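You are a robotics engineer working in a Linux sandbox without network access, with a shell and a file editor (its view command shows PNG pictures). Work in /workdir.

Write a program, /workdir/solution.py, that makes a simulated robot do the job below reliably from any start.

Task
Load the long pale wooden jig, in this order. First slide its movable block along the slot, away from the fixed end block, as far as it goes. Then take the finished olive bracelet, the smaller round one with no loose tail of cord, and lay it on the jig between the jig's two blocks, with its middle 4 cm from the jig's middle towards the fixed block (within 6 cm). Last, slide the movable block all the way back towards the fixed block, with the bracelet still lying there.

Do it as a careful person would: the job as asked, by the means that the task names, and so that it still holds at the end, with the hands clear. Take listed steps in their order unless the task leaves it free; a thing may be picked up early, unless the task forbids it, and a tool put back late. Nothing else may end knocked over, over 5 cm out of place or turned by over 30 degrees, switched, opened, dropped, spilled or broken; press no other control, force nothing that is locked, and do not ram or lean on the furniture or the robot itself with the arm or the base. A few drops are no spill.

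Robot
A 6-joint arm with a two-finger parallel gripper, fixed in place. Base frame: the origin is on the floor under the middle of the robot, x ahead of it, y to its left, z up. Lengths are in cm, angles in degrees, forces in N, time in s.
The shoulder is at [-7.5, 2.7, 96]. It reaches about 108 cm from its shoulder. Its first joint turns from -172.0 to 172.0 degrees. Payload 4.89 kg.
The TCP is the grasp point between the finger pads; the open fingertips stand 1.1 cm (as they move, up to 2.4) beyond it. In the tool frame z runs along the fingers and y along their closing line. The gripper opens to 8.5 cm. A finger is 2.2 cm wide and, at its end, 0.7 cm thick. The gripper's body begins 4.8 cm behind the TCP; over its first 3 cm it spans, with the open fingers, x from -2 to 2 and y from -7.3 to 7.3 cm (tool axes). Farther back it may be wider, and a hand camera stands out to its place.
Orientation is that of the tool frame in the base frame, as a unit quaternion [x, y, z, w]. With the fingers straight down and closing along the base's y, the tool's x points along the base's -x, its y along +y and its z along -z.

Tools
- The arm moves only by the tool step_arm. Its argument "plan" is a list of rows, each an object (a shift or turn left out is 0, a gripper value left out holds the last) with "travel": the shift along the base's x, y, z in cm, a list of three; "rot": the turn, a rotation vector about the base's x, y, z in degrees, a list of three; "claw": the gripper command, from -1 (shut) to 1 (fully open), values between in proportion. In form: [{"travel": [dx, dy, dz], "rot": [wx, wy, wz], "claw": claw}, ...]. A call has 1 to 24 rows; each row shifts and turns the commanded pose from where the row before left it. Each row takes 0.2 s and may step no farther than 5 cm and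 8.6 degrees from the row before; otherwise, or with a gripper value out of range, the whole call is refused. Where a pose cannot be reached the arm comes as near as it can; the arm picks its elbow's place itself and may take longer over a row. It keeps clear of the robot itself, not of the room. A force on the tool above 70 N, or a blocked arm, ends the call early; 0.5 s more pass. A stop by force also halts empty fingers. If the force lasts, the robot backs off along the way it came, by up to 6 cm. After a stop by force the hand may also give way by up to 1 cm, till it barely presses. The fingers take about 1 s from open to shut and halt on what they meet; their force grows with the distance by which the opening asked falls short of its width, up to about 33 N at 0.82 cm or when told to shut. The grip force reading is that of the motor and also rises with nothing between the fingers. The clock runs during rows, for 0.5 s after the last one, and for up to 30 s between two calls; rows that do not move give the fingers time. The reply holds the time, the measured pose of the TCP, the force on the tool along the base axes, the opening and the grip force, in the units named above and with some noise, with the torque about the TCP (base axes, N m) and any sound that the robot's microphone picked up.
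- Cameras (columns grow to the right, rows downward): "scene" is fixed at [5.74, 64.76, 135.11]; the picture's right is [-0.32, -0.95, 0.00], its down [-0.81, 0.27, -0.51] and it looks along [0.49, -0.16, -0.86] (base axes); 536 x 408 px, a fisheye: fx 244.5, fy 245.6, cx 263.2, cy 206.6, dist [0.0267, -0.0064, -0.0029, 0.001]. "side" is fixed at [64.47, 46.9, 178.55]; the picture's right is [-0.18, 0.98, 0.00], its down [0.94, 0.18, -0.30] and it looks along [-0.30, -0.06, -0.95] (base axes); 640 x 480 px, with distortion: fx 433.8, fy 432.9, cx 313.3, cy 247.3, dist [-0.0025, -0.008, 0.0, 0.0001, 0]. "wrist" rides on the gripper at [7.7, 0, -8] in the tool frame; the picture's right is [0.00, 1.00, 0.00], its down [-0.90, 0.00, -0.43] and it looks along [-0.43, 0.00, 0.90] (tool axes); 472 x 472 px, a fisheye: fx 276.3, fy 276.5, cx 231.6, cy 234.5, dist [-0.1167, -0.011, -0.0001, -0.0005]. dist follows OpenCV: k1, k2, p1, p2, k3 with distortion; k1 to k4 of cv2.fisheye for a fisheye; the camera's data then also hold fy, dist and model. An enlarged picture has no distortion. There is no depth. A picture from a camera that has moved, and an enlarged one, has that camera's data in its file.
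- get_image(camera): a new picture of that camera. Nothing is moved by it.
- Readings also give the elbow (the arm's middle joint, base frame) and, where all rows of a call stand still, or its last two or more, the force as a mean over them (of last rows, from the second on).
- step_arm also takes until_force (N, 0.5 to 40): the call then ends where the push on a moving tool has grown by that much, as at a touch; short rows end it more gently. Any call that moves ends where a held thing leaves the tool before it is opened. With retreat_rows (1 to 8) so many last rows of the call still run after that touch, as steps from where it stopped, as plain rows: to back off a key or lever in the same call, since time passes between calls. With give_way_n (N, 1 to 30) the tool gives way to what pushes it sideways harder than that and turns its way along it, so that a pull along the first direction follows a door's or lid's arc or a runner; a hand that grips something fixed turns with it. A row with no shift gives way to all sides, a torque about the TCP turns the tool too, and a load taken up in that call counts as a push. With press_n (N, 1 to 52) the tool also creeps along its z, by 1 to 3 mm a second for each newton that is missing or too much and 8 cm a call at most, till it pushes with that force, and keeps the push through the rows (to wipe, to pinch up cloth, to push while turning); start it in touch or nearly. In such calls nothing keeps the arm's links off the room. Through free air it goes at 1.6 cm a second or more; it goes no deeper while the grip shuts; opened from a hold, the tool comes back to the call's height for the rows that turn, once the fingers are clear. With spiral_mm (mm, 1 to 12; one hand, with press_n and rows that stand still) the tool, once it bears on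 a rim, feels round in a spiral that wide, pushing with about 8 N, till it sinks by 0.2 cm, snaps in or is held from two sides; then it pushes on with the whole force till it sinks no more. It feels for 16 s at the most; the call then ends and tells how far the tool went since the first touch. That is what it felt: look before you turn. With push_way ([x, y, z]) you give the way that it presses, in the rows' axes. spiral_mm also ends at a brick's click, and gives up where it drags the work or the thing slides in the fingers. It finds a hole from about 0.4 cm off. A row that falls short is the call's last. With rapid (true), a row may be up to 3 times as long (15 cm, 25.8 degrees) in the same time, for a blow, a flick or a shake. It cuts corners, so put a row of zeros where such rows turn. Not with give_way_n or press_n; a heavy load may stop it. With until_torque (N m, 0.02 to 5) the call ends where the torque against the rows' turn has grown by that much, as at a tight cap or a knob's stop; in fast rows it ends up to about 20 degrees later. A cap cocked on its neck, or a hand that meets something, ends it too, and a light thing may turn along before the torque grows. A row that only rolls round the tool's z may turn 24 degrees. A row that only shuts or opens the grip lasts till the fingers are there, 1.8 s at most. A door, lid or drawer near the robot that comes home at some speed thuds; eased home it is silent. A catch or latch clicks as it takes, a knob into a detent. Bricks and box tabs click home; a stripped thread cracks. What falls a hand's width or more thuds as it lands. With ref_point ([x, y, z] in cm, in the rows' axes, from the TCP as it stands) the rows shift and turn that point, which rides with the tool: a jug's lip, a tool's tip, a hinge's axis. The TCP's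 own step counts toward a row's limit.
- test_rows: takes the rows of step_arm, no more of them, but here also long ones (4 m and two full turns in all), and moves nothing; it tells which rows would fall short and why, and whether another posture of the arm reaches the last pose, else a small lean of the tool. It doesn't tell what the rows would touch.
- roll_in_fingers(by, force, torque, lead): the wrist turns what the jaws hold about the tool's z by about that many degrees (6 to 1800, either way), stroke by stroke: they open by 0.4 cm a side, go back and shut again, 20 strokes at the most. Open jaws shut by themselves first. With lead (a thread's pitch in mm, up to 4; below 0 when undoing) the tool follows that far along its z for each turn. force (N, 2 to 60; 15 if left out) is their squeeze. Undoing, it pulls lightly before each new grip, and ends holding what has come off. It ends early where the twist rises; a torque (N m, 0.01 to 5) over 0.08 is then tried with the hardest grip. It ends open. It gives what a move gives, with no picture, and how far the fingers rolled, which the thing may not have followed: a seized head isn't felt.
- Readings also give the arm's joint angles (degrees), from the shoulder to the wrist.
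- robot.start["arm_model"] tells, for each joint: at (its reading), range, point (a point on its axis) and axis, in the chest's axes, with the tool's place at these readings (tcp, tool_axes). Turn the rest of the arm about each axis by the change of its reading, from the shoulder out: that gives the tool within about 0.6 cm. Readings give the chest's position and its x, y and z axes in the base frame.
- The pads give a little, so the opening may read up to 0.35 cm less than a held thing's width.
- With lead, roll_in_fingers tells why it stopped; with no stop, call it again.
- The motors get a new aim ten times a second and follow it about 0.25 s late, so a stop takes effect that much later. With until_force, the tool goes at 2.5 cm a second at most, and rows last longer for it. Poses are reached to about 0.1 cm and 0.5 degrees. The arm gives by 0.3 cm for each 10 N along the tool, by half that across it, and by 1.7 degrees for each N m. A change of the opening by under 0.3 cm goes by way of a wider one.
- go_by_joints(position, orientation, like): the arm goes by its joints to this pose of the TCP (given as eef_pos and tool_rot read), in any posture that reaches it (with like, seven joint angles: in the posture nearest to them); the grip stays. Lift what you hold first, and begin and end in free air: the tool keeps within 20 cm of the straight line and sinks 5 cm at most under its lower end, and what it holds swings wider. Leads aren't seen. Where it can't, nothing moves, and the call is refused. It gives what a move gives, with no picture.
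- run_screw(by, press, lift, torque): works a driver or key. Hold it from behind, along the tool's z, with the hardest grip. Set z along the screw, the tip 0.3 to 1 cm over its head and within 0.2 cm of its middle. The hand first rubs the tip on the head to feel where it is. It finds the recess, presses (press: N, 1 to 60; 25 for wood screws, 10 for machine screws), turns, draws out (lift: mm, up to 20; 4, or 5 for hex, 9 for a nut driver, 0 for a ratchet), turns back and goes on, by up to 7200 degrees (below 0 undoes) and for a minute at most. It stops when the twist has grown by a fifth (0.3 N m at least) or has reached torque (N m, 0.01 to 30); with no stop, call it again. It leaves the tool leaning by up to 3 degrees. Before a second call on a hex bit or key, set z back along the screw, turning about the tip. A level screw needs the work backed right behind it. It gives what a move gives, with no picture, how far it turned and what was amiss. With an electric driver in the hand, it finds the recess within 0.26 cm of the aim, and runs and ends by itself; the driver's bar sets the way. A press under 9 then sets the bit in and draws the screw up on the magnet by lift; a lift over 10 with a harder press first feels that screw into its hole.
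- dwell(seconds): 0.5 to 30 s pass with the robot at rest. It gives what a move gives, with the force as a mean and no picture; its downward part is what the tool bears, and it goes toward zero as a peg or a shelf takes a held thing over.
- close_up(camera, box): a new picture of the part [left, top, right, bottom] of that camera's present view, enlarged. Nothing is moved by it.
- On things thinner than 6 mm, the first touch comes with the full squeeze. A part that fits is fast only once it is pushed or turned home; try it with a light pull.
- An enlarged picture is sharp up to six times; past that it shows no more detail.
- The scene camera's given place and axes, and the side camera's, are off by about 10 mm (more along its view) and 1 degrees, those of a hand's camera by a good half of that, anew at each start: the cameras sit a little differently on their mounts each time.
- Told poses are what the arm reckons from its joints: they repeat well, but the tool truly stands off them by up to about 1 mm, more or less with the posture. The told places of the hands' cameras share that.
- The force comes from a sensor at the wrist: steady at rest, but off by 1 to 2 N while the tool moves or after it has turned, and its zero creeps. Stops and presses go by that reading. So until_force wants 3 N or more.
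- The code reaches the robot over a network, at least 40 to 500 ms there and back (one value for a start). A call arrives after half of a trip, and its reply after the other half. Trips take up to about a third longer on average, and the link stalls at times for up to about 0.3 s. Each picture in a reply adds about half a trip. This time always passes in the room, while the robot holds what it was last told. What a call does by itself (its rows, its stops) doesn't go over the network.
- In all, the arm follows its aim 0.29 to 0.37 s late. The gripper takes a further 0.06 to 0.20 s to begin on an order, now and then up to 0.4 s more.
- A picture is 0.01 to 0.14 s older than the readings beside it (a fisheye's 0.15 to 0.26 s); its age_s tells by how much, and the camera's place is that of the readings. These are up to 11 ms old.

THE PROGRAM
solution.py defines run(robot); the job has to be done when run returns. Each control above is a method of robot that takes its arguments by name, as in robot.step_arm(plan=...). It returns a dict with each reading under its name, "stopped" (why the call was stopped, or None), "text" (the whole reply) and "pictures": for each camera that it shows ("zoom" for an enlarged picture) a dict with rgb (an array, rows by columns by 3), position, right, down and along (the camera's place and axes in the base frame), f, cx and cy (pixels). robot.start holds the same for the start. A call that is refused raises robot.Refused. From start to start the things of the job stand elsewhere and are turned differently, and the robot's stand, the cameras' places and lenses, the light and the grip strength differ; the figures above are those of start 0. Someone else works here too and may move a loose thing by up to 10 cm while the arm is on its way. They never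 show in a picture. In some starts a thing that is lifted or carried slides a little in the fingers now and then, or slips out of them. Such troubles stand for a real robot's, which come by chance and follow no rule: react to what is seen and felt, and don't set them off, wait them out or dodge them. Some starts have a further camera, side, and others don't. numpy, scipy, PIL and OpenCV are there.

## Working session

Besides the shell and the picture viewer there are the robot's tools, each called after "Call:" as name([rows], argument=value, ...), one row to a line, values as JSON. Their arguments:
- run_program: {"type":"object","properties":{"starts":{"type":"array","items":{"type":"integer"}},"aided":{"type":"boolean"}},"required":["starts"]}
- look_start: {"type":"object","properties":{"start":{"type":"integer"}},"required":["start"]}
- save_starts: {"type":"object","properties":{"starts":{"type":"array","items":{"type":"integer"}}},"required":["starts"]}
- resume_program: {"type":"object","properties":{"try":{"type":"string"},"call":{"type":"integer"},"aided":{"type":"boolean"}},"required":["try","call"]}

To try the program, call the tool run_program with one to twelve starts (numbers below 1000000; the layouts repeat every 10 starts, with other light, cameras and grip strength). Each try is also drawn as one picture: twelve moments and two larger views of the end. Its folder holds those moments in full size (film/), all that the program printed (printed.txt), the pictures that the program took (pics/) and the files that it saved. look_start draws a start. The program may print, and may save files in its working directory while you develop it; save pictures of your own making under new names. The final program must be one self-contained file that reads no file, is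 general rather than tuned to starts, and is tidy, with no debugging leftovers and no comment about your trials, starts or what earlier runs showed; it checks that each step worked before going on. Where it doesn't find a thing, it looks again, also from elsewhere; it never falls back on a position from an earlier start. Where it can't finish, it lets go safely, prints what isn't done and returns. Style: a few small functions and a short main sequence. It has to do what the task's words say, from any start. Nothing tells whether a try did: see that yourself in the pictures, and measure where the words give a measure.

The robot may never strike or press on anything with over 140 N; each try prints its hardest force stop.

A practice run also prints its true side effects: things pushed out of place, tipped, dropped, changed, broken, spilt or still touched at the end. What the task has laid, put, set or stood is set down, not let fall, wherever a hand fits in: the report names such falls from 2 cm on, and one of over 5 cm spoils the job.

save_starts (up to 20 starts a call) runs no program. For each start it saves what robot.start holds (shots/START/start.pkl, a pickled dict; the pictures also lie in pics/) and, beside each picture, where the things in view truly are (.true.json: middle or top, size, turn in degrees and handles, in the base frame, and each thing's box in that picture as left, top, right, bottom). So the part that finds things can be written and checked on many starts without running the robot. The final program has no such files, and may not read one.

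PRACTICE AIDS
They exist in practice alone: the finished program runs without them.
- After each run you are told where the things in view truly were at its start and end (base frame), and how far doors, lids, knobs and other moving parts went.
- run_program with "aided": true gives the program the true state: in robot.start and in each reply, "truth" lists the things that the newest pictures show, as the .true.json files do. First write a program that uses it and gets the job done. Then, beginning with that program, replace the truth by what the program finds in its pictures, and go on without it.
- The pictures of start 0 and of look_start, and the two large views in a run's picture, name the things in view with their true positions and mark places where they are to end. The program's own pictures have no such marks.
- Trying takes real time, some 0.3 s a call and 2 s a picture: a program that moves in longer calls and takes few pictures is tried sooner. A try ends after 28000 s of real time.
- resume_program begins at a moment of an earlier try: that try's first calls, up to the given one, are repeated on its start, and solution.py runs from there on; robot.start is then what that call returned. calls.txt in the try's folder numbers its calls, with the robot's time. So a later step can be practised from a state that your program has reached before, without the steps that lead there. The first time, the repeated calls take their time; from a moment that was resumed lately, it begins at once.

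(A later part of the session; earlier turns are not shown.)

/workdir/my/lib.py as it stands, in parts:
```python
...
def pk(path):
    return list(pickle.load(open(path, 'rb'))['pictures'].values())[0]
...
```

View /workdir/my/m.png

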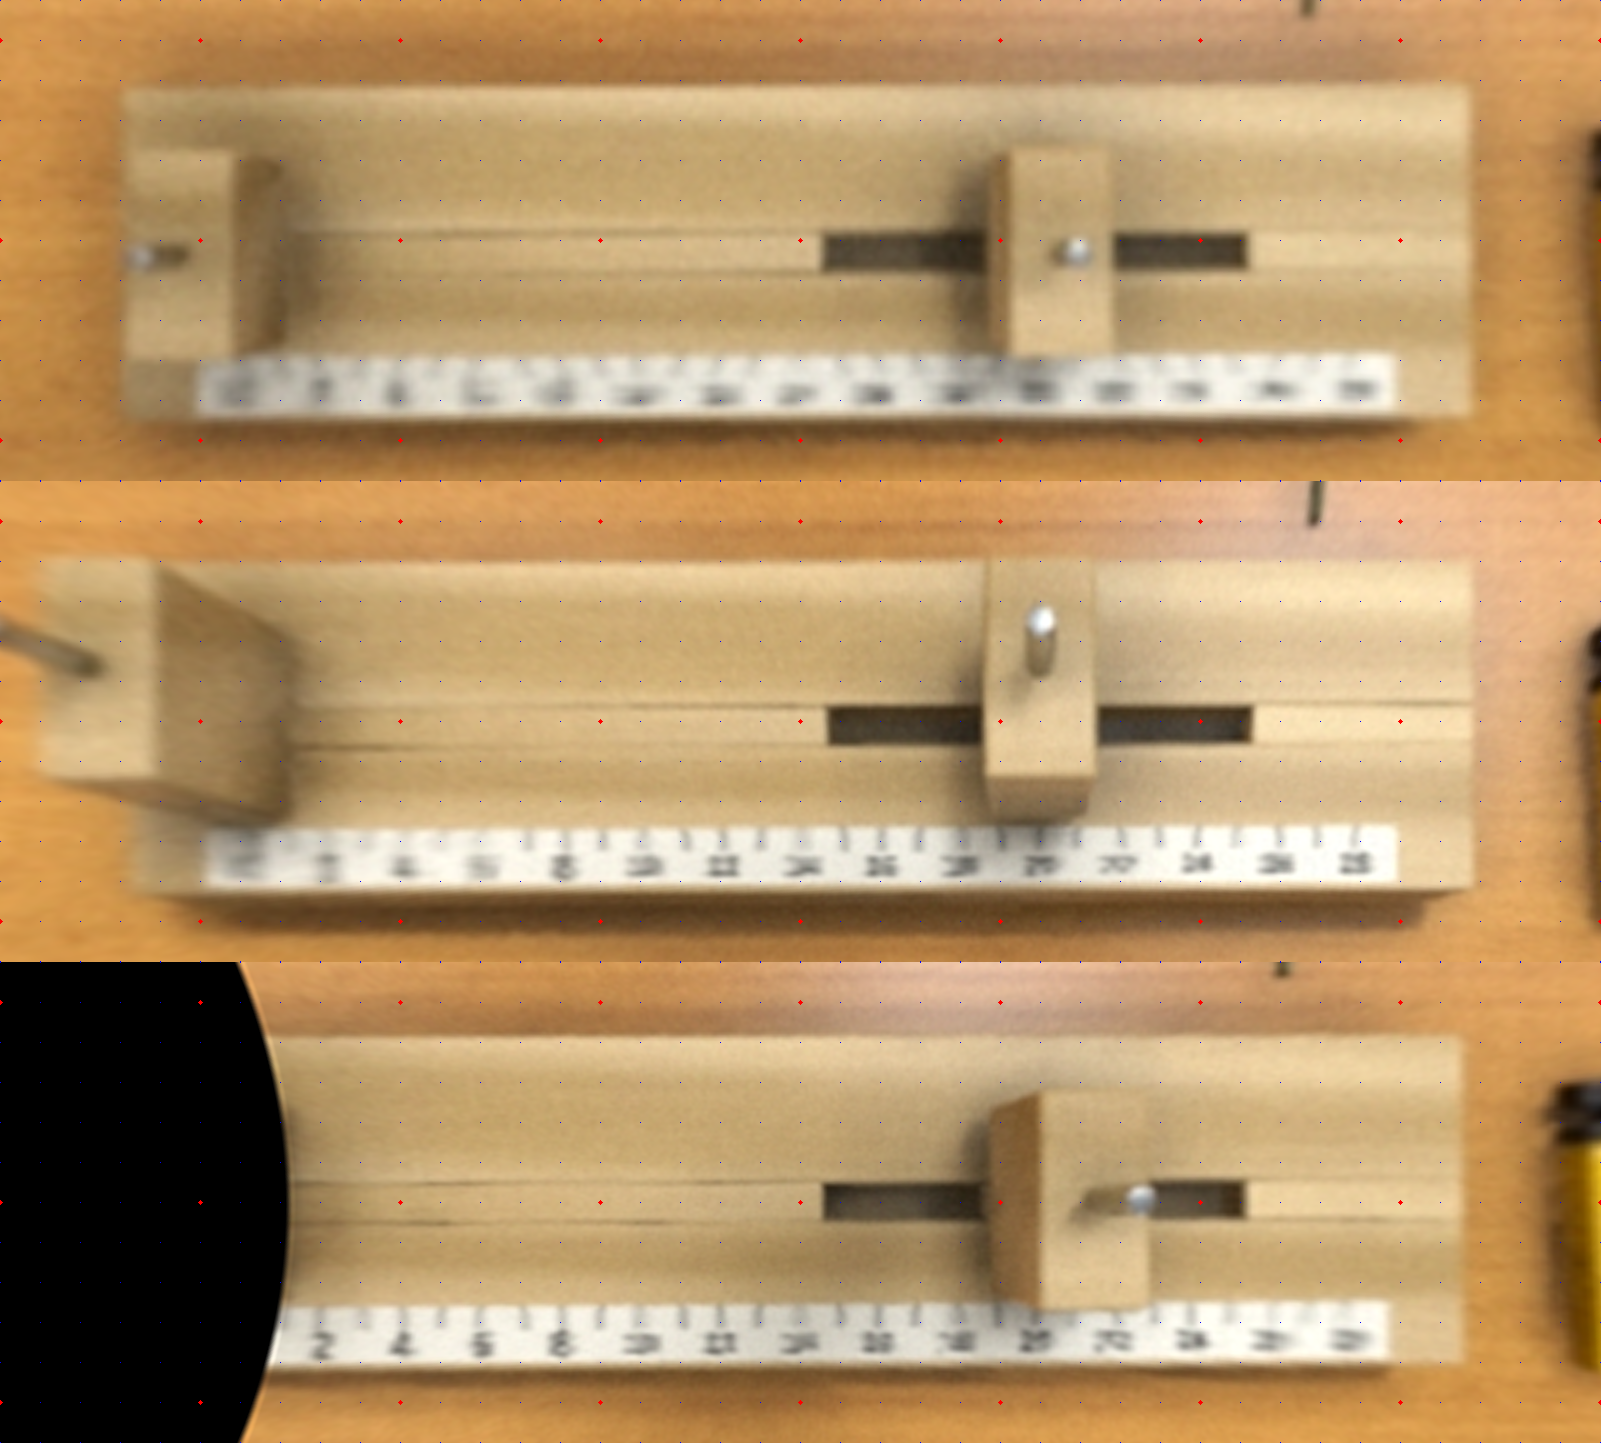

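View /workdir/my/m2.png

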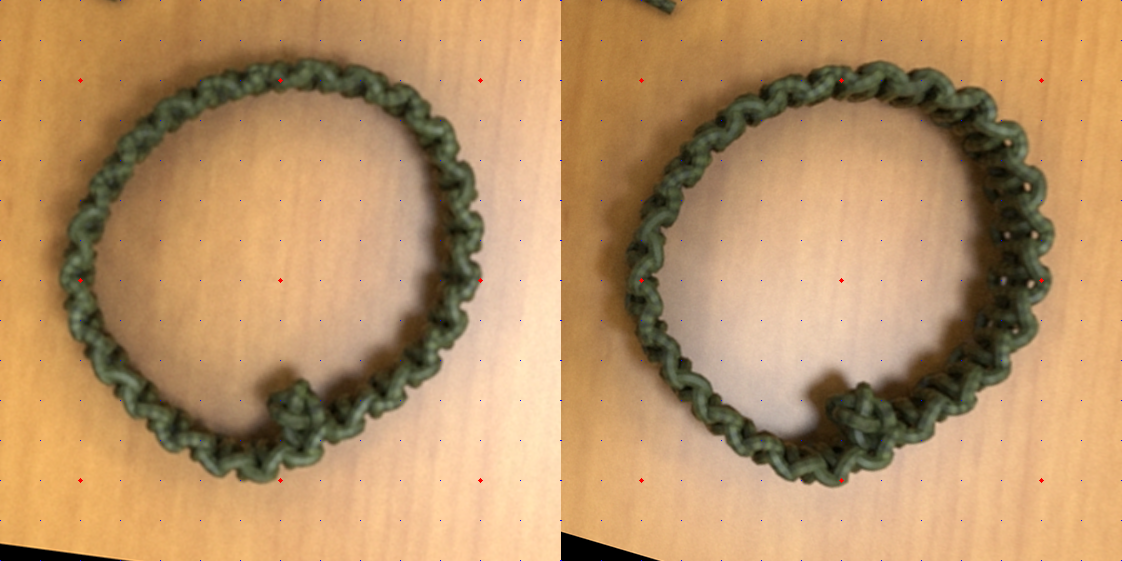

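```bash
cd /workdir; cat > solution.py <<'EOF'
import pickle, numpy as np
from scipy.spatial.transform import Rotation as Rot

def tool(yaw, pitch=0.0):
    return Rot.from_euler('z', yaw, degrees=True) * Rot.from_euler('y', 180 + pitch, degrees=True)

class A:
    def __init__(s, r):
        s.r = r; s.last = r.start; s.T = {}; s.upd(r.start)
    def upd(s, o):
        t = o['truth']; t = t['things'] if isinstance(t, dict) else t
        s.T.update({x['name']: x for x in t})
    def go(s, p, R, claw=None, step=4, still=0, **kw):
        p0 = np.array(s.last['eef_pos']); R0 = Rot.from_quat(s.last['tool_rot'])
        d = np.array(p) - p0; w = (R * R0.inv()).as_rotvec(degrees=True)
        n = int(max(np.linalg.norm(d) / step, np.linalg.norm(w) / 8)) + 1
        row = {'travel': list(d / n), 'rot': list(w / n)}
        if claw is not None: row['claw'] = claw
        rows = [row] * n + [{}] * still
        for i in range(0, len(rows), 24):
            s.last = s.r.step_arm(plan=rows[i:i + 24], **kw)
        s.show(np.round(p, 2))
    def show(s, p):
        print('go', p, '->', {k: v for k, v in s.last.items() if k not in ('text', 'truth', 'pictures', 'elbow', 'chest position', 'chest axes', 'tool_rot', 'joint angles', 'moment') and 'allow' not in k})
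    def claw(s, c):
        s.last = s.r.step_arm(plan=[{'claw': c}]); s.show(c)
    def shot(s, name):
        o = s.r.get_image(camera='wrist'); s.upd(o)
        print('   ', name, [(n[:8], s.T[n]['centre'], s.T[n].get('yaw', s.T[n].get('now')), s.T[n].get('tilt')) for n in ('bracelet jig', 'jig slider', 'finished olive bracelet')])

def run(robot):
    a = A(robot); T = a.T
    Z = lambda p, z: np.array([p[0], p[1], z])
    yaw = T['bracelet jig']['yaw']; u = np.array([np.cos(np.radians(yaw)), np.sin(np.radians(yaw)), 0]); v = np.array([-u[1], u[0], 0])
    sl = np.array(T['jig slider']['centre']); R = tool(yaw)
    a.go(Z(sl, 88), R); a.go(Z(sl, 79.4), R, step=2); a.shot('at'); a.claw(-1); a.shot('gripped')
    for d in (1, 2, 3, 3.8, 4.2, 4.6, 5.0):
        a.go(Z(sl, 79.4) + d * u, R, step=.3, until_force=8); a.shot(str(d))
        if a.last['stopped']: break
    a.claw(1); a.shot('open'); a.go(Z(a.last['eef_pos'], 90), R); a.shot('up')
    b = np.array(T['finished olive bracelet']['centre']); R2 = tool(yaw + 90)
    a.go(Z(b + 4.7 * u, 90), R2, claw=0); a.shot('above'); b = np.array(T['finished olive bracelet']['centre'])
    a.go(Z(b - 4.9 * u, 85), R2); a.shot('above');
    a.go(Z(b - 4.9 * u, 77.7), R2, step=1, until_force=6); a.shot('down'); a.claw(-1); a.shot('pinch')
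    a.go(Z(b - 4.9 * u, 81.2), R2, step=1); a.shot('lift')
    j = np.array(T['bracelet jig']['centre'])
    R3 = tool(yaw)
    a.go(Z(j - 5 * u + 16 * v, 81.2), R3, step=3); a.shot('near')
    a.go(Z(j - 5 * u + 4.9 * v, 81.2), R3, step=2); a.shot('over')
    a.go(Z(j - 5 * u + 4.9 * v, 78.9), R3, step=.3, until_force=4); a.shot('set')
    a.claw(-0.2); a.shot('rel'); a.go(Z(a.last['eef_pos'], 90), R3); a.shot('up')
    sl = np.array(T['jig slider']['centre'])
    a.go(Z(sl, 88), R, claw=1); a.go(Z(sl, 79.4), R, step=2); a.shot('at'); a.claw(-1); a.shot('gripped')
    for d in (4, 7.8, 8.3, 8.8):
        a.go(Z(sl, 79.4) - d * u, R, step=.4, until_force=8); a.shot(str(d))
        if a.last['stopped']: break
    a.claw(1); a.shot('open'); a.go(Z(a.last['eef_pos'], 95), R); a.shot('up')
EOF
```

```text
(no output)
```

Call:
run_program(starts=[0], aided=true)

```text
start 0: the program ran to its end; ended at 58 s after 56 calls; force stops 0; side effects: none; picture: runs/003_start0/film.png
truly, at the start (base frame, cm): jig slider middle [24.7, 55.9, 78.3], slid to 4.0 (shut 0.0, open 8.0); finished olive bracelet middle [68.7, 42.4, 75.9], turned 52.0 degrees; bracelet jig middle [20.5, 60.1, 78.4], turned -45.0 degrees
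truly, at the end (base frame, cm): jig slider middle [21.9, 58.6, 78.3], slid to 0.05 (shut 0.0, open 8.0); finished olive bracelet middle [16.5, 64.1, 77.7], turned -46.0 degrees; bracelet jig middle [20.5, 60.0, 78.4], turned -45.0 degrees; length of olive paracord middle [37.4, 63.8, 75.2]; length of olive paracord middle [36.8, 66.1, 75.2]; yellow lighter middle [35.9, 43.7, 75.6], turned -132.0 degrees; length of olive paracord middle [37.8, 72.5, 75.2]; length of olive paracord middle [38.5, 79.9, 75.2]; black buckle tongue middle [18.0, 91.2, 75.4], turned 25.0 degrees; black buckle left prong middle [16.8, 91.7, 75.4], turned to -0.0 degrees (shut 0.0, open 11.0); black buckle middle [17.3, 92.7, 75.4], turned 25.0 degrees; length of olive paracord middle [52.4, 75.6, 75.2]; length of olive paracord middle [52.2, 80.8, 75.4]; cord offcut middle [55.9, 41.3, 75.2]; length of olive paracord middle [54.1, 79.8, 75.3]; length of olive paracord middle [52.7, 82.7, 75.4]
truly, parts that move: jig slider slides from 0 (shut) to 80 (open) mm: 40 at the start, -0 to 80 on the way, 0.5 at the end; lighter button slides from 0 (shut) to 4 (open) mm: -0 at the start, -0 to -0 on the way, -0 at the end; phone side key slides from 0 (shut) to 2 (open) mm: -0 at the start, -0 to -0 on the way, -0 at the end; counter add key slides from 0 (shut) to 2 (open) mm: -0 at the start, -0 to -0 on the way, -0 at the end; black buckle left prong turns from 0 (shut) to 11 (open) degrees: -0 at the start, -0 to -0 on the way, -0 at the end; black buckle right prong turns from 0 (shut) to 11 (open) degrees: -0 at the start, -0 to -0 on the way, -0 at the end
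 52.8 79.4] -> {'stopped': None, 'time': 44.8, 'eef_pos': [27.71, 52.75, 79.41], 'contact_force': [0.1, -0.5, 0.3], 'grip_width': 8.51, 'grasp_force': 0.3}
    at [('bracelet', [20.9, 59.6, 78.4], -45.0, 0), ('jig slid', [27.7, 52.8, 78.3], 7.68, None), ('finished', [16.9, 63.7, 77.7], -46.0, 0)]
go -1 -> {'stopped': None, 'time': 47.2, 'eef_pos': [27.7, 52.75, 79.43], 'contact_force': [-0.8, -1.7, 4.4], 'mean force': [-0.2, -0.55, 0.94], 'grip_width': 4.81, 'grasp_force': 32.5}
    gripped [('bracelet', [20.8, 59.6, 78.4], -45.0, 0), ('jig slid', [27.7, 52.8, 78.3], 7.68, None), ('finished', [16.8, 63.7, 77.7], -46.0, 0)]
go [24.87 55.63 79.4 ] -> {'stopped': None, 'time': 50.2, 'eef_pos': [24.84, 55.64, 79.46], 'contact_force': [-0.6, -1.6, 0.9], 'grip_width': 4.81, 'grasp_force': 32.5}
    4 [('bracelet', [20.8, 59.6, 78.4], -45.0, 0), ('jig slid', [24.8, 55.6, 78.3], 3.64, None), ('finished', [16.8, 63.7, 77.7], -46.0, 0)]
go [22.18 58.32 79.4 ] -> {'stopped': None, 'time': 53.0, 'eef_pos': [22.11, 58.32, 79.45], 'contact_force': [2.0, -1.5, 3.8], 'grip_width': 4.81, 'grasp_force': 32.1}
    7.8 [('bracelet', [20.6, 59.7, 78.4], -45.0, 0), ('jig slid', [22.1, 58.3, 78.3], -0.0, None), ('finished', [16.7, 63.8, 77.7], -46.0, 0)]
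go [21.83 58.67 79.4 ] -> {'stopped': "stopped in row 2: the force on the tool changed by as much as was asked; the commanded pose now lies on the row's line, as far along as the tool got", 'time': 54.4, 'eef_pos': [21.9, 58.56, 79.45], 'contact_force': [-1.6, -1.3, 4.2], 'grip_width': 4.81, 'grasp_force': 32.4, 'stopped in row 2': "the force on the tool changed by as much as was asked; the commanded pose now lies on the row's line, as far along as the tool got"}
    8.3 [('bracelet', [20.5, 60.0, 78.4], -45.0, 0), ('jig slid', [21.9, 58.6, 78.3], 0.05, None), ('finished', [16.5, 64.1, 77.7], -46.0, 0)]
go 1 -> {'stopped': None, 'time': 56.4, 'eef_pos': [21.91, 58.56, 79.45], 'contact_force': [0.4, 0.2, 0.1], 'mean force': [0.21, -0.1, 0.11], 'grip_width': 8.51, 'grasp_force': 0.0}
    open [('bracelet', [20.5, 60.0, 78.4], -45.0, 0), ('jig slid', [21.9, 58.6, 78.3], 0.05, None), ('finished', [16.5, 64.1, 77.7], -46.0, 0)]
go [21.91 58.56 95.  ] -> {'stopped': None, 'time': 58.0, 'eef_pos': [21.96, 58.48, 94.88], 'contact_force': [-0.1, -0.1, -0.2], 'grip_width': 8.51, 'grasp_force': 0.0}
    up [('bracelet', [20.5, 60.0, 78.4], -45.0, 0), ('jig slid', [21.9, 58.6, 78.3], 0.05, None), ('finished', [16.5, 64.1, 77.7], -46.0, 0)]
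```

```bash
cd /workdir; sed -e "s/'stopped': None, //; s/'contact_force'/F/; s/'eef_pos'/p/; s/'grip_width'/w/; s/'grasp_force'/g/; s/'//g" runs/003_start0/printed.txt | cut -c1-230 | head -52
```

```text
go [24.7 55.9 88. ] -> {time: 2.5, p: [24.7, 55.92, 87.97], F: [0.6, -2.6, 1.0], w: 8.51, g: 0.1}
go [24.7 55.9 79.4] -> {time: 4.2, p: [24.71, 55.92, 79.42], F: [0.9, -2.5, 1.7], w: 8.51, g: 0.0}
    at [(bracelet, [20.5, 60.1, 78.4], -45.0, 0), (jig slid, [24.7, 55.9, 78.3], 4.0, None), (finished, [68.7, 42.4, 75.9], 52.0, 0)]
go -1 -> {time: 6.0, p: [24.7, 55.91, 79.45], F: [0.8, -2.3, 1.3], mean force: [0.83, -2.64, 1.66], w: 4.81, g: 31.9}
    gripped [(bracelet, [20.5, 60.1, 78.4], -45.0, 0), (jig slid, [24.7, 55.9, 78.3], 4.0, None), (finished, [68.7, 42.4, 75.9], 52.0, 0)]
go [25.41 55.19 79.4 ] -> {time: 7.6, p: [25.37, 55.23, 79.45], F: [-0.3, 0.6, 3.3], w: 4.81, g: 31.9}
    1 [(bracelet, [20.5, 60.1, 78.4], -45.0, 0), (jig slid, [25.4, 55.2, 78.3], 4.93, None), (finished, [68.7, 42.4, 75.9], 52.0, 0)]
go [26.11 54.49 79.4 ] -> {time: 9.2, p: [26.17, 54.43, 79.46], F: [0.2, 0.6, 2.9], w: 4.81, g: 31.9}
    2 [(bracelet, [20.5, 60.1, 78.4], -45.0, 0), (jig slid, [26.2, 54.4, 78.3], 6.06, None), (finished, [68.7, 42.4, 75.9], 52.0, 0)]
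go [26.82 53.78 79.4 ] -> {time: 10.8, p: [26.8, 53.78, 79.45], F: [-0.4, 0.5, 3.8], w: 4.81, g: 32.4}
    3 [(bracelet, [20.5, 60.1, 78.4], -45.0, 0), (jig slid, [26.9, 53.8, 78.3], 6.96, None), (finished, [68.7, 42.4, 75.9], 52.0, 0)]
go [27.39 53.21 79.4 ] -> {time: 12.3, p: [27.33, 53.29, 79.45], F: [-1.4, -0.1, 5.7], w: 4.81, g: 32.6}
    3.8 [(bracelet, [20.5, 60.1, 78.4], -45.0, 0), (jig slid, [27.4, 53.2, 78.3], 7.7, None), (finished, [68.7, 42.4, 75.9], 52.0, 0)]
go [27.67 52.93 79.4 ] -> {time: 13.5, p: [27.61, 52.95, 79.44], F: [-2.4, 2.4, 5.4], w: 4.81, g: 32.3}
    4.2 [(bracelet, [20.6, 60.0, 78.4], -45.0, 0), (jig slid, [27.6, 52.9, 78.3], 8.0, None), (finished, [68.7, 42.4, 75.9], 52.0, 0)]
go [27.95 52.65 79.4 ] -> {stopped: "stopped in row 2: the force on the tool changed by as much as was asked; the commanded pose now lies on the rows line, as far along as the tool got", time: 14.8, p: [27.76, 52.83, 79.43], F: [-
    4.6 [(bracelet, [20.9, 59.6, 78.4], -45.0, 0), (jig slid, [27.8, 52.8, 78.3], 7.7, None), (finished, [68.7, 42.4, 75.9], 52.0, 0)]
go 1 -> {time: 16.4, p: [27.74, 52.84, 79.24], F: [0.1, -0.5, -0.4], mean force: [0.12, -0.31, 0.48], w: 8.51, g: 0.0}
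    open [(bracelet, [20.9, 59.6, 78.4], -45.0, 0), (jig slid, [27.7, 52.8, 78.3], 7.68, None), (finished, [68.7, 42.4, 75.9], 52.0, 0)]
go [27.74 52.84 90.  ] -> {time: 18.1, p: [27.7, 52.87, 89.96], F: [0.8, -0.6, -0.4], w: 8.51, g: 0.2}
    up [(bracelet, [20.9, 59.6, 78.4], -45.0, 0), (jig slid, [27.7, 52.8, 78.3], 7.68, None), (finished, [68.7, 42.4, 75.9], 52.0, 0)]
go [72.02 39.08 90.  ] -> {time: 21.4, p: [72.0, 39.06, 89.97], F: [-1.2, 5.3, -2.4], w: 4.28, g: 0.1}
    above [(bracelet, [20.9, 59.6, 78.4], -45.0, 0), (jig slid, [27.7, 52.8, 78.3], 7.68, None), (finished, [68.7, 42.4, 75.9], 52.0, 0)]
go [65.24 45.86 85.  ] -> {time: 22.9, p: [65.27, 45.91, 84.95], F: [-1.3, 5.7, -2.5], w: 4.28, g: 0.0}
    above [(bracelet, [20.9, 59.6, 78.4], -45.0, 0), (jig slid, [27.7, 52.8, 78.3], 7.68, None), (finished, [68.7, 42.4, 75.9], 52.0, 0)]
go [65.24 45.86 77.7 ] -> {time: 26.6, p: [65.25, 45.81, 77.69], F: [-0.1, 0.3, 0.6], w: 4.28, g: 0.1}
    down [(bracelet, [20.9, 59.6, 78.4], -45.0, 0), (jig slid, [27.7, 52.8, 78.3], 7.68, None), (finished, [68.7, 42.4, 75.9], 52.0, 0)]
go -1 -> {time: 28.4, p: [65.25, 45.81, 77.68], F: [0.3, 0.0, 0.7], mean force: [0.03, 0.14, 0.68], w: 0.76, g: 32.7}
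    pinch [(bracelet, [20.9, 59.6, 78.4], -45.0, 0), (jig slid, [27.7, 52.8, 78.3], 7.68, None), (finished, [68.2, 41.9, 75.9], 44.0, 0)]
go [65.24 45.86 81.2 ] -> {time: 30.0, p: [65.26, 45.8, 81.27], F: [0.2, 0.0, -0.3], w: 0.69, g: 32.4}
    lift [(bracelet, [20.9, 59.6, 78.4], -45.0, 0), (jig slid, [27.7, 52.8, 78.3], 7.68, None), (finished, [68.2, 41.9, 79.5], 45.0, 0)]
go [28.68 74.45 81.2 ] -> {time: 34.0, p: [28.61, 74.48, 81.22], F: [1.6, -6.4, 1.7], w: 0.69, g: 32.5}
    near [(bracelet, [20.9, 59.6, 78.4], -45.0, 0), (jig slid, [27.7, 52.8, 78.3], 7.68, None), (finished, [24.7, 71.5, 79.5], -45.0, 0)]
go [20.83 66.6  81.2 ] -> {time: 36.0, p: [20.8, 66.64, 81.23], F: [1.5, -5.2, 1.7], w: 0.69, g: 32.1}
    over [(bracelet, [20.9, 59.6, 78.4], -45.0, 0), (jig slid, [27.7, 52.8, 78.3], 7.68, None), (finished, [16.9, 63.7, 79.5], -45.0, 0)]
go [20.83 66.6  78.9 ] -> {stopped: "stopped in row 8: the force on the tool changed by as much as was asked; the commanded pose now lies on the rows line, as far along as the tool got", time: 38.4, p: [20.8, 66.61, 79.47], F: [-0
    set [(bracelet, [20.9, 59.6, 78.4], -45.0, 0), (jig slid, [27.7, 52.8, 78.3], 7.68, None), (finished, [16.9, 63.7, 77.7], -46.0, 0)]
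go -0.2 -> {time: 40.0, p: [20.8, 66.61, 79.47], F: [-0.3, -0.4, 0.7], mean force: [-0.16, -0.22, 0.73], w: 3.4, g: 0.1}
    rel [(bracelet, [20.9, 59.6, 78.4], -45.0, 0), (jig slid, [27.7, 52.8, 78.3], 7.68, None), (finished, [16.9, 63.7, 77.7], -46.0, 0)]
go [20.8  66.61 90.  ] -> {time: 41.5, p: [20.8, 66.59, 89.99], F: [-0.3, -0.2, 0.1], w: 3.4, g: 0.1}
    up [(bracelet, [20.9, 59.6, 78.4], -45.0, 0), (jig slid, [27.7, 52.8, 78.3], 7.68, None), (finished, [16.9, 63.7, 77.7], -46.0, 0)]
go [27.7 52.8 88. ] -> {time: 43.1, p: [27.73, 52.79, 87.94], F: [0.0, -0.2, 1.0], w: 8.51, g: 0.0}
go [27.7 52.8 79.4] -> {time: 44.8, p: [27.71, 52.75, 79.41], F: [0.1, -0.5, 0.3], w: 8.51, g: 0.3}
    at [(bracelet, [20.9, 59.6, 78.4], -45.0, 0), (jig slid, [27.7, 52.8, 78.3], 7.68, None), (finished, [16.9, 63.7, 77.7], -46.0, 0)]
go -1 -> {time: 47.2, p: [27.7, 52.75, 79.43], F: [-0.8, -1.7, 4.4], mean force: [-0.2, -0.55, 0.94], w: 4.81, g: 32.5}
    gripped [(bracelet, [20.8, 59.6, 78.4], -45.0, 0), (jig slid, [27.7, 52.8, 78.3], 7.68, None), (finished, [16.8, 63.7, 77.7], -46.0, 0)]
go [24.87 55.63 79.4 ] -> {time: 50.2, p: [24.84, 55.64, 79.46], F: [-0.6, -1.6, 0.9], w: 4.81, g: 32.5}
    4 [(bracelet, [20.8, 59.6, 78.4], -45.0, 0), (jig slid, [24.8, 55.6, 78.3], 3.64, None), (finished, [16.8, 63.7, 77.7], -46.0, 0)]
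go [22.18 58.32 79.4 ] -> {time: 53.0, p: [22.11, 58.32, 79.45], F: [2.0, -1.5, 3.8], w: 4.81, g: 32.1}
    7.8 [(bracelet, [20.6, 59.7, 78.4], -45.0, 0), (jig slid, [22.1, 58.3, 78.3], -0.0, None), (finished, [16.7, 63.8, 77.7], -46.0, 0)]
go [21.83 58.67 79.4 ] -> {stopped: "stopped in row 2: the force on the tool changed by as much as was asked; the commanded pose now lies on the rows line, as far along as the tool got", time: 54.4, p: [21.9, 58.56, 79.45], F: [-1
    8.3 [(bracelet, [20.5, 60.0, 78.4], -45.0, 0), (jig slid, [21.9, 58.6, 78.3], 0.05, None), (finished, [16.5, 64.1, 77.7], -46.0, 0)]
```

View /workdir/runs/003_start0/film.png

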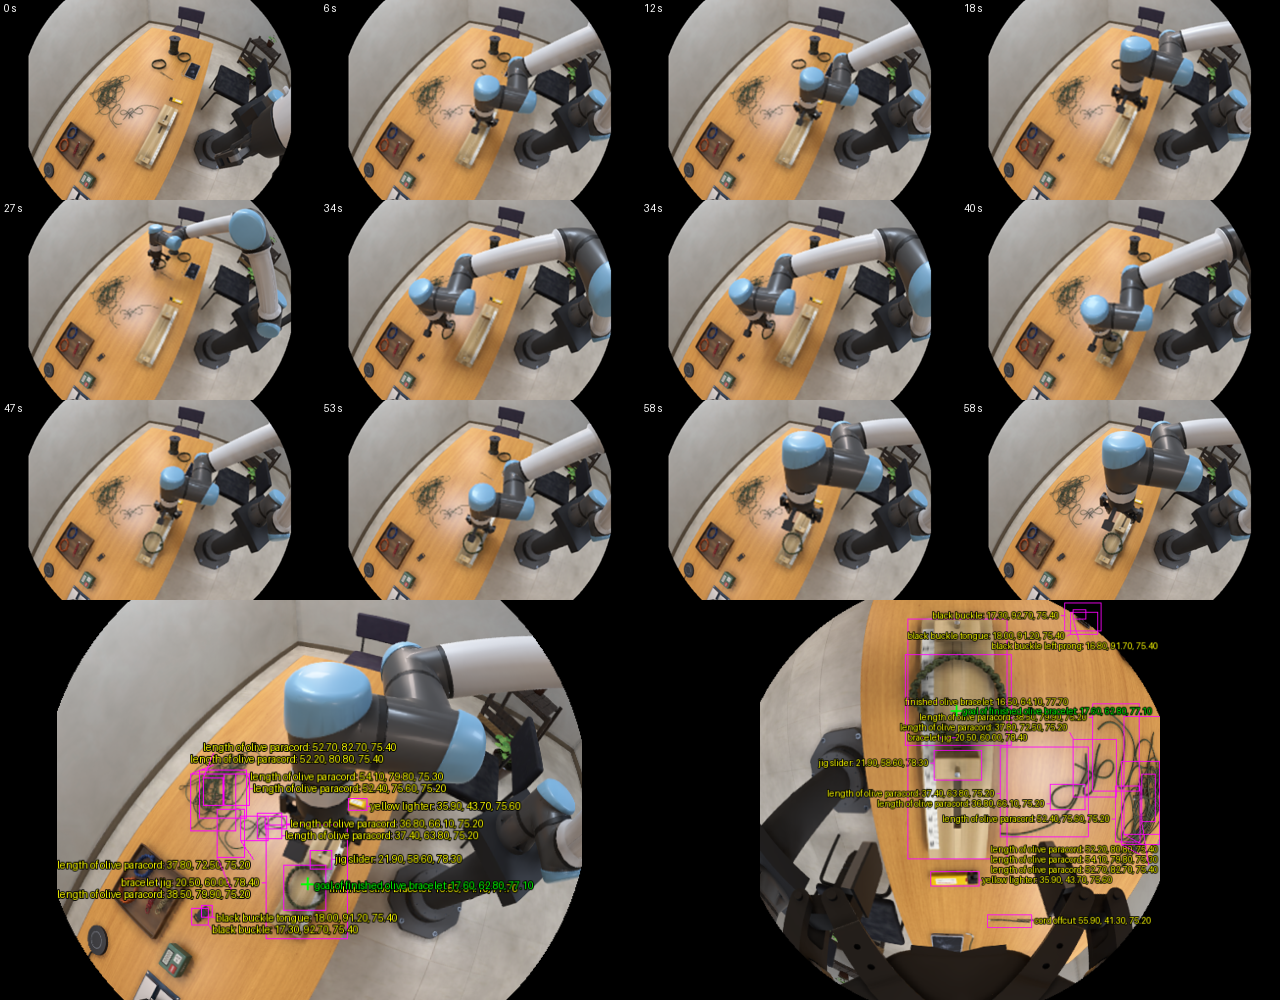

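```bash
cd /workdir; cp solution.py my/aided_v1.py; python3 - <<'EOF'
s=open('solution.py').read()
s=s[:s.index('    def shot(')]+'''    def shot(s, name):
        o = s.r.get_image(camera='wrist'); s.upd(o)
        pickle.dump({'pictures': o['pictures'], 'T': dict(s.T), 'pos': s.last['eef_pos'], 'rot': s.last['tool_rot']}, open(name + '.pkl', 'wb'))
    def show(s, p):
        if any('reach' in k for k in s.last): print(p, 'short')

def run(robot):
    a = A(robot); T = a.T
    Z = lambda p, z: np.array([p[0], p[1], z])
    H = lambda y: np.array([np.cos(np.radians(y)), np.sin(np.radians(y)), 0])
    yaw = T['bracelet jig']['yaw']; u = H(yaw); v = H(yaw + 90)
    sl = np.array(T['jig slider']['centre'])
    a.go(Z(sl + 3.6 * v, 92), tool(yaw + 90, 25), still=1); a.shot('jigA')
    a.go(Z(sl + 3.6 * u, 92), tool(yaw, 25), still=1); a.shot('jigB')
    for az in (90, 55, 20):
        a.go(Z(np.array([6, 0, 0]) + 66 * H(az), 112), tool(az, 5), still=1); a.shot(f'sur{az}')
    for nm, key in (('other', 'olive bracelet with the bare white core'), ('ring', 'finished olive bracelet')):
        b = np.array(T[key]['centre']); d = b - [6, 0, 0]; az = np.degrees(np.arctan2(d[1], d[0]))
        a.go(Z(np.array([6, 0, 0]) + min(np.hypot(*d[:2]), 84) * H(az), 94), tool(az), still=1); a.shot(nm)
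    print(T['bracelet jig']['centre'], T['finished olive bracelet']['centre'])
    o = robot.test_rows(plan=[{'travel': list(15 * H(az))}]); o.pop('truth', None); print(o)
    o = robot.test_rows(plan=[{'travel': list(-15 * H(az))}]); o.pop('truth', None); print(o)
'''
open('solution.py','w').write(s)
EOF
```

```text
(no output)
```

Call:
run_program(starts=[1,3,4,6,7,8], aided=true)

```text
start 1: the program ran to its end; ended at 27 s after 16 calls; force stops 0; side effects: none; picture: runs/004_start1/film.png
truly, at the start (base frame, cm): jig slider middle [24.7, 62.9, 78.3], slid to 4.0 (shut 0.0, open 8.0); finished olive bracelet middle [72.1, 47.5, 75.9], turned -176.0 degrees; bracelet jig middle [20.5, 67.2, 78.4], turned -45.0 degrees; yellow lighter middle [35.9, 50.8, 75.6], turned -132.0 degrees; cracked phone middle [54.9, 28.7, 75.4], turned -47.0 degrees; bracelet tail middle [59.2, 33.1, 75.2]; cord offcut middle [55.8, 48.4, 75.2]; cord offcut middle [58.8, 50.7, 75.2]
truly, at the end (base frame, cm): jig slider middle [24.7, 62.9, 78.3], slid to 4.0 (shut 0.0, open 8.0); finished olive bracelet middle [72.1, 47.5, 75.9], turned -176.0 degrees; bracelet jig middle [20.5, 67.2, 78.4], turned -45.0 degrees; olive spool middle [79.9, 32.8, 81.8], turned -45.0 degrees; cord offcut middle [58.8, 50.7, 75.2]; cord offcut middle [55.8, 48.4, 75.2]; olive bracelet with the bare white core middle [70.5, 27.7, 76.0], turned -45.0 degrees; bracelet tail middle [59.2, 33.1, 75.2]; loose spool end middle [85.7, 31.5, 75.5]; phone side key middle [58.1, 31.0, 75.4], slid to -0.0 (shut 0.0, open 0.2); cracked phone middle [54.9, 28.7, 75.4], turned -47.0 degrees; length of olive paracord middle [63.6, 81.1, 75.4]; lighter button middle [37.8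, 53.9, 75.5], slid to -0.0 (shut 0.0, open 0.4); yellow lighter middle [35.9, 50.8, 75.6], turned -132.0 degrees; length of olive paracord middle [62.9, 84.1, 75.5]; length of olive paracord middle [58.2, 84.6, 75.5]
truly, parts that move: jig slider slides from 0 (shut) to 80 (open) mm: 40 at the start, 40 to 40 on the way, 40 at the end; lighter button slides from 0 (shut) to 4 (open) mm: -0 at the start, -0 to -0 on the way, -0 at the end; phone side key slides from 0 (shut) to 2 (open) mm: -0 at the start, -0 to -0 on the way, -0 at the end
[20.5, 67.2, 78.4] [72.1, 47.5, 75.9]
{'stopped': None, 'text': 'would fall short: row 1 (row 1: joint 3 at its end (1 is at the shoulder); short by 6.6 cm and 0.0 degrees; no clear posture reaches the last pose from here; it does with the tool turned by [17.0, -24.0, 0.0] degrees about the base axes)', 'would fall short': 'row 1 (row 1: joint 3 at its end (1 is at the shoulder); short by 6.6 cm and 0.0 degrees; no clear posture reaches the last pose from here; it does with the tool turned by [17.0, -24.0, 0.0] degrees about the base axes)', 'pictures': {}}
{'stopped': None, 'text': 'every row is in reach', 'every row is in reach': '', 'pictures': {}}

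start 3: the program ran to its end; ended at 25 s after 16 calls; force stops 0; side effects: none; picture: runs/004_start3/film.png
truly, at the start (base frame, cm): jig slider middle [24.7, 62.9, 78.3], slid to 4.0 (shut 0.0, open 8.0); finished olive bracelet middle [76.4, 47.5, 75.9], turned 144.0 degrees; bracelet jig middle [20.5, 67.2, 78.4], turned -45.0 degrees; cracked phone middle [54.9, 28.7, 75.4], turned -47.0 degrees; bracelet tail middle [59.3, 33.0, 75.2]; olive bracelet with the bare white core middle [70.5, 27.7, 76.0], turned -45.0 degrees; olive spool middle [79.9, 32.8, 81.8], turned -45.0 degrees; cord offcut middle [55.9, 48.4, 75.2]
truly, at the end (base frame, cm): jig slider middle [24.7, 62.9, 78.3], slid to 4.0 (shut 0.0, open 8.0); finished olive bracelet middle [76.4, 47.5, 75.9], turned 144.0 degrees; bracelet jig middle [20.5, 67.2, 78.4], turned -45.0 degrees; olive spool middle [79.9, 32.8, 81.8], turned -45.0 degrees; cord offcut middle [58.8, 50.7, 75.2]; loose spool end middle [85.7, 31.5, 75.5]; olive bracelet with the bare white core middle [70.5, 27.7, 76.0], turned -45.0 degrees; cord offcut middle [55.9, 48.4, 75.2]; bracelet tail middle [59.3, 33.0, 75.2]; phone side key middle [58.1, 31.0, 75.4], slid to -0.0 (shut 0.0, open 0.2); cracked phone middle [54.9, 28.7, 75.4], turned -47.0 degrees; length of olive paracord middle [63.6, 81.1, 75.4]; lighter button middle [37.8, 53.9, 75.5], slid to -0.0 (shut 0.0, open 0.4); length of olive paracord middle [63.0, 84.1, 75.5]; yellow lighter middle [35.9, 50.8, 75.6], turned -132.0 degrees
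truly, parts that move: jig slider slides from 0 (shut) to 80 (open) mm: 40 at the start, 40 to 40 on the way, 40 at the end; lighter button slides from 0 (shut) to 4 (open) mm: -0 at the start, -0 to -0 on the way, -0 at the end; phone side key slides from 0 (shut) to 2 (open) mm: -0 at the start, -0 to -0 on the way, -0 at the end
[20.5, 67.2, 78.4] [76.4, 47.5, 75.9]
{'stopped': None, 'text': 'would fall short: row 1 (row 1: joint 3 at its end (1 is at the shoulder); short by 9.3 cm and 0.0 degrees; no clear posture reaches the last pose from here)', 'would fall short': 'row 1 (row 1: joint 3 at its end (1 is at the shoulder); short by 9.3 cm and 0.0 degrees; no clear posture reaches the last pose from here)', 'pictures': {}}
{'stopped': None, 'text': 'every row is in reach', 'every row is in reach': '', 'pictures': {}}

start 4: the program ran to its end; ended at 24 s after 16 calls; force stops 0; side effects: none; picture: runs/004_start4/film.png
truly, at the start (base frame, cm): jig slider middle [14.6, 71.9, 78.3], slid to 4.0 (shut 0.0, open 8.0); finished olive bracelet middle [66.0, 58.9, 75.9], turned -31.0 degrees; bracelet jig middle [10.5, 76.3, 78.4], turned -47.0 degrees; cracked phone middle [54.9, 28.7, 75.4], turned -47.0 degrees; bracelet tail middle [59.3, 33.0, 75.2]; olive bracelet with the bare white core middle [70.5, 27.7, 76.0], turned -45.0 degrees; cord offcut middle [55.9, 48.4, 75.2]; olive spool middle [79.9, 32.8, 81.8], turned -45.0 degrees; cord offcut middle [58.8, 50.7, 75.2]; yellow lighter middle [35.9, 50.8, 75.6], turned -132.0 degrees; lighter button middle [37.8, 53.9, 75.5], slid to -0.0 (shut 0.0, open 0.4)
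truly, at the end (base frame, cm): jig slider middle [14.6, 71.9, 78.3], slid to 4.0 (shut 0.0, open 8.0); finished olive bracelet middle [66.0, 58.9, 75.9], turned -31.0 degrees; bracelet jig middle [10.5, 76.3, 78.4], turned -47.0 degrees; cord offcut middle [58.8, 50.7, 75.2]; cord offcut middle [55.9, 48.4, 75.2]; length of olive paracord middle [63.6, 81.1, 75.4]; length of olive paracord middle [63.0, 84.1, 75.5]; olive spool middle [79.9, 32.8, 81.8], turned -45.0 degrees; length of olive paracord middle [58.2, 84.6, 75.5]; bracelet tail middle [59.3, 33.0, 75.2]; length of olive paracord middle [52.4, 82.7, 75.2]; length of olive paracord middle [61.5, 86.9, 75.3]; lighter button middle [37.8, 53.9, 75.5], slid to -0.0 (shut 0.0, open 0.4); phone side key middle [58.1, 31.0, 75.4], slid to -0.0 (shut 0.0, open 0.2); length of olive paracord middle [54.1, 86.9, 75.3]; length of olive paracord middle [37.4, 70.9, 75.2]
truly, parts that move: jig slider slides from 0 (shut) to 80 (open) mm: 40 at the start, 40 to 40 on the way, 40 at the end; lighter button slides from 0 (shut) to 4 (open) mm: -0 at the start, -0 to -0 on the way, -0 at the end; counter add key slides from 0 (shut) to 2 (open) mm: -0 at the start, -0 to -0 on the way, -0 at the end; counter clear key slides from 0 (shut) to 2 (open) mm: -0 at the start, -0 to -0 on the way, -0 at the end; phone side key slides from 0 (shut) to 2 (open) mm: -0 at the start, -0 to -0 on the way, -0 at the end
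[10.5, 76.3, 78.4] [66.0, 58.9, 75.9]
{'stopped': None, 'text': 'would fall short: row 1 (row 1: joint 3 at its end (1 is at the shoulder); short by 9.5 cm and 0.0 degrees; no clear posture reaches the last pose from here)', 'would fall short': 'row 1 (row 1: joint 3 at its end (1 is at the shoulder); short by 9.5 cm and 0.0 degrees; no clear posture reaches the last pose from here)', 'pictures': {}}
{'stopped': None, 'text': 'every row is in reach', 'every row is in reach': '', 'pictures': {}}

start 6: the program ran to its end; ended at 24 s after 16 calls; force stops 0; side effects: none; picture: runs/004_start6/film.png
truly, at the start (base frame, cm): jig slider middle [24.7, 70.0, 78.3], slid to 4.0 (shut 0.0, open 8.0); finished olive bracelet middle [67.9, 62.3, 75.9], turned -114.0 degrees; bracelet jig middle [20.5, 74.3, 78.4], turned -45.0 degrees; cracked phone middle [54.9, 35.8, 75.4], turned -47.0 degrees; bracelet tail middle [59.2, 40.1, 75.2]; olive bracelet with the bare white core middle [70.5, 34.8, 76.0], turned -45.0 degrees; cord offcut middle [55.8, 55.5, 75.2]; yellow lighter middle [35.9, 57.9, 75.6], turned -132.0 degrees; cord offcut middle [58.8, 57.8, 75.2]; olive spool middle [79.9, 39.9, 81.8], turned -45.0 degrees; lighter button middle [37.8, 61.0, 75.5], slid to -0.0 (shut 0.0, open 0.4)
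truly, at the end (base frame, cm): jig slider middle [24.7, 70.0, 78.3], slid to 4.0 (shut 0.0, open 8.0); finished olive bracelet middle [67.9, 62.3, 75.9], turned -114.0 degrees; bracelet jig middle [20.5, 74.3, 78.4], turned -45.0 degrees; cord offcut middle [58.8, 57.8, 75.2]; cord offcut middle [55.8, 55.5, 75.2]; olive spool middle [79.9, 39.9, 81.8], turned -45.0 degrees; bracelet tail middle [59.2, 40.1, 75.2]; phone side key middle [58.1, 38.1, 75.4], slid to -0.0 (shut 0.0, open 0.2); olive bracelet with the bare white core middle [70.5, 34.8, 76.0], turned -45.0 degrees; cracked phone middle [54.9, 35.8, 75.4], turned -47.0 degrees; lighter button middle [37.8, 61.0, 75.5], slid to -0.0 (shut 0.0, open 0.4); length of olive paracord middle [63.5, 88.2, 75.4]; yellow lighter middle [35.9, 57.9, 75.6], turned -132.0 degrees; length of olive paracord middle [62.9, 91.2, 75.5]; length of olive paracord middle [58.1, 91.7, 75.5]; length of olive paracord middle [52.4, 89.8, 75.2]
truly, parts that move: jig slider slides from 0 (shut) to 80 (open) mm: 40 at the start, 40 to 40 on the way, 40 at the end; lighter button slides from 0 (shut) to 4 (open) mm: -0 at the start, -0 to -0 on the way, -0 at the end; phone side key slides from 0 (shut) to 2 (open) mm: -0 at the start, -0 to -0 on the way, -0 at the end
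[20.5, 74.3, 78.4] [67.9, 62.3, 75.9]
{'stopped': None, 'text': 'would fall short: row 1 (row 1: joint 3 at its end (1 is at the shoulder); short by 9.2 cm and 0.0 degrees; no clear posture reaches the last pose from here)', 'would fall short': 'row 1 (row 1: joint 3 at its end (1 is at the shoulder); short by 9.2 cm and 0.0 degrees; no clear posture reaches the last pose from here)', 'pictures': {}}
{'stopped': None, 'text': 'every row is in reach', 'every row is in reach': '', 'pictures': {}}

start 7: the program ran to its end; ended at 28 s after 16 calls; force stops 0; side effects: none; picture: runs/004_start7/film.png
truly, at the start (base frame, cm): jig slider middle [21.2, 59.4, 78.3], slid to 4.0 (shut 0.0, open 8.0); finished olive bracelet middle [70.4, 45.0, 75.9], turned 9.0 degrees; bracelet jig middle [17.0, 63.6, 78.4], turned -45.0 degrees
truly, at the end (base frame, cm): jig slider middle [21.2, 59.4, 78.3], slid to 4.0 (shut 0.0, open 8.0); finished olive bracelet middle [70.4, 45.0, 75.9], turned 9.0 degrees; bracelet jig middle [17.0, 63.6, 78.4], turned -45.0 degrees; olive spool middle [76.4, 29.3, 81.8], turned -45.0 degrees; cord offcut middle [55.3, 47.1, 75.2]; cord offcut middle [52.3, 44.9, 75.2]; olive bracelet with the bare white core middle [66.9, 24.1, 76.0], turned -45.0 degrees; bracelet tail middle [55.7, 29.5, 75.2]; phone side key middle [54.6, 27.5, 75.4], slid to -0.0 (shut 0.0, open 0.2); cracked phone middle [51.4, 25.2, 75.4], turned -47.0 degrees; length of olive paracord middle [60.0, 77.5, 75.4]; lighter button middle [34.3, 50.4, 75.5], slid to -0.0 (shut 0.0, open 0.4); length of olive paracord middle [59.4, 80.6, 75.5]; yellow lighter middle [32.3, 47.2, 75.6], turned -132.0 degrees; length of olive paracord middle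 [54.6, 81.0, 75.5]; length of olive paracord middle [58.0, 83.4, 75.3]
truly, parts that move: jig slider slides from 0 (shut) to 80 (open) mm: 40 at the start, 40 to 40 on the way, 40 at the end; lighter button slides from 0 (shut) to 4 (open) mm: -0 at the start, -0 to -0 on the way, -0 at the end; phone side key slides from 0 (shut) to 2 (open) mm: -0 at the start, -0 to -0 on the way, -0 at the end
[17.0, 63.6, 78.4] [70.4, 45.0, 75.9]
{'stopped': None, 'text': 'would fall short: row 1 (row 1: joint 3 at its end (1 is at the shoulder); short by 3.8 cm and 0.0 degrees; no clear posture reaches the last pose from here; it does with the tool turned by [17.0, -25.0, 0.0] degrees about the base axes)', 'would fall short': 'row 1 (row 1: joint 3 at its end (1 is at the shoulder); short by 3.8 cm and 0.0 degrees; no clear posture reaches the last pose from here; it does with the tool turned by [17.0, -25.0, 0.0] degrees about the base axes)', 'pictures': {}}
{'stopped': None, 'text': 'every row is in reach', 'every row is in reach': '', 'pictures': {}}

start 8: the program ran to its end; ended at 23 s after 16 calls; force stops 0; side effects: none; picture: runs/004_start8/film.png
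truly, at the start (base frame, cm): jig slider middle [24.7, 62.9, 78.3], slid to 4.0 (shut 0.0, open 8.0); finished olive bracelet middle [68.0, 45.6, 75.9], turned 42.0 degrees; bracelet jig middle [20.5, 67.2, 78.4], turned -45.0 degrees
truly, at the end (base frame, cm): jig slider middle [24.7, 62.9, 78.3], slid to 4.0 (shut 0.0, open 8.0); finished olive bracelet middle [68.0, 45.6, 75.9], turned 42.0 degrees; bracelet jig middle [20.5, 67.2, 78.4], turned -45.0 degrees; olive spool middle [79.9, 32.8, 81.8], turned -45.0 degrees; cord offcut middle [58.8, 50.7, 75.2]; cord offcut middle [55.8, 48.4, 75.2]; bracelet tail middle [59.2, 33.1, 75.2]; phone side key middle [58.1, 31.0, 75.4], slid to -0.0 (shut 0.0, open 0.2); olive bracelet with the bare white core middle [70.5, 27.7, 76.0], turned -45.0 degrees; cracked phone middle [54.9, 28.7, 75.4], turned -47.0 degrees; lighter button middle [37.8, 53.9, 75.5], slid to -0.0 (shut 0.0, open 0.4); yellow lighter middle [35.9, 50.8, 75.6], turned -132.0 degrees; length of olive paracord middle [63.6, 81.1, 75.4]; length of olive paracord middle [62.9, 84.1, 75.5]; length of olive paracord middle [37.4, 70.9, 75.2]; length of olive paracord middle [58.2, 84.6, 75.5]
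truly, parts that move: jig slider slides from 0 (shut) to 80 (open) mm: 40 at the start, 40 to 40 on the way, 40 at the end; lighter button slides from 0 (shut) to 4 (open) mm: -0 at the start, -0 to -0 on the way, -0 at the end; phone side key slides from 0 (shut) to 2 (open) mm: -0 at the start, -0 to -0 on the way, -0 at the end
[20.5, 67.2, 78.4] [68.0, 45.6, 75.9]
{'stopped': None, 'text': 'would fall short: row 1 (row 1: joint 3 at its end (1 is at the shoulder); short by 2.3 cm and 0.0 degrees; no clear posture reaches the last pose from here; it does with the tool turned by [30.0, -4.0, 0.0] degrees about the base axes)', 'would fall short': 'row 1 (row 1: joint 3 at its end (1 is at the shoulder); short by 2.3 cm and 0.0 degrees; no clear posture reaches the last pose from here; it does with the tool turned by [30.0, -4.0, 0.0] degrees about the base axes)', 'pictures': {}}
{'stopped': None, 'text': 'every row is in reach', 'every row is in reach': '', 'pictures': {}}
```

```bash
cd /workdir/my; python3 -c "
from lib import *
rows=[np.hstack([cv2.resize(pk(f'../runs/004_start{s}/{n}.pkl')['rgb'],(380,380),interpolation=cv2.INTER_AREA) for n in ['jigB','sur55','other','ring']]) for s in (3,6,8)]
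Image.fromarray(np.vstack(rows)).save('m.png')
"
```

```text
(no output)
```

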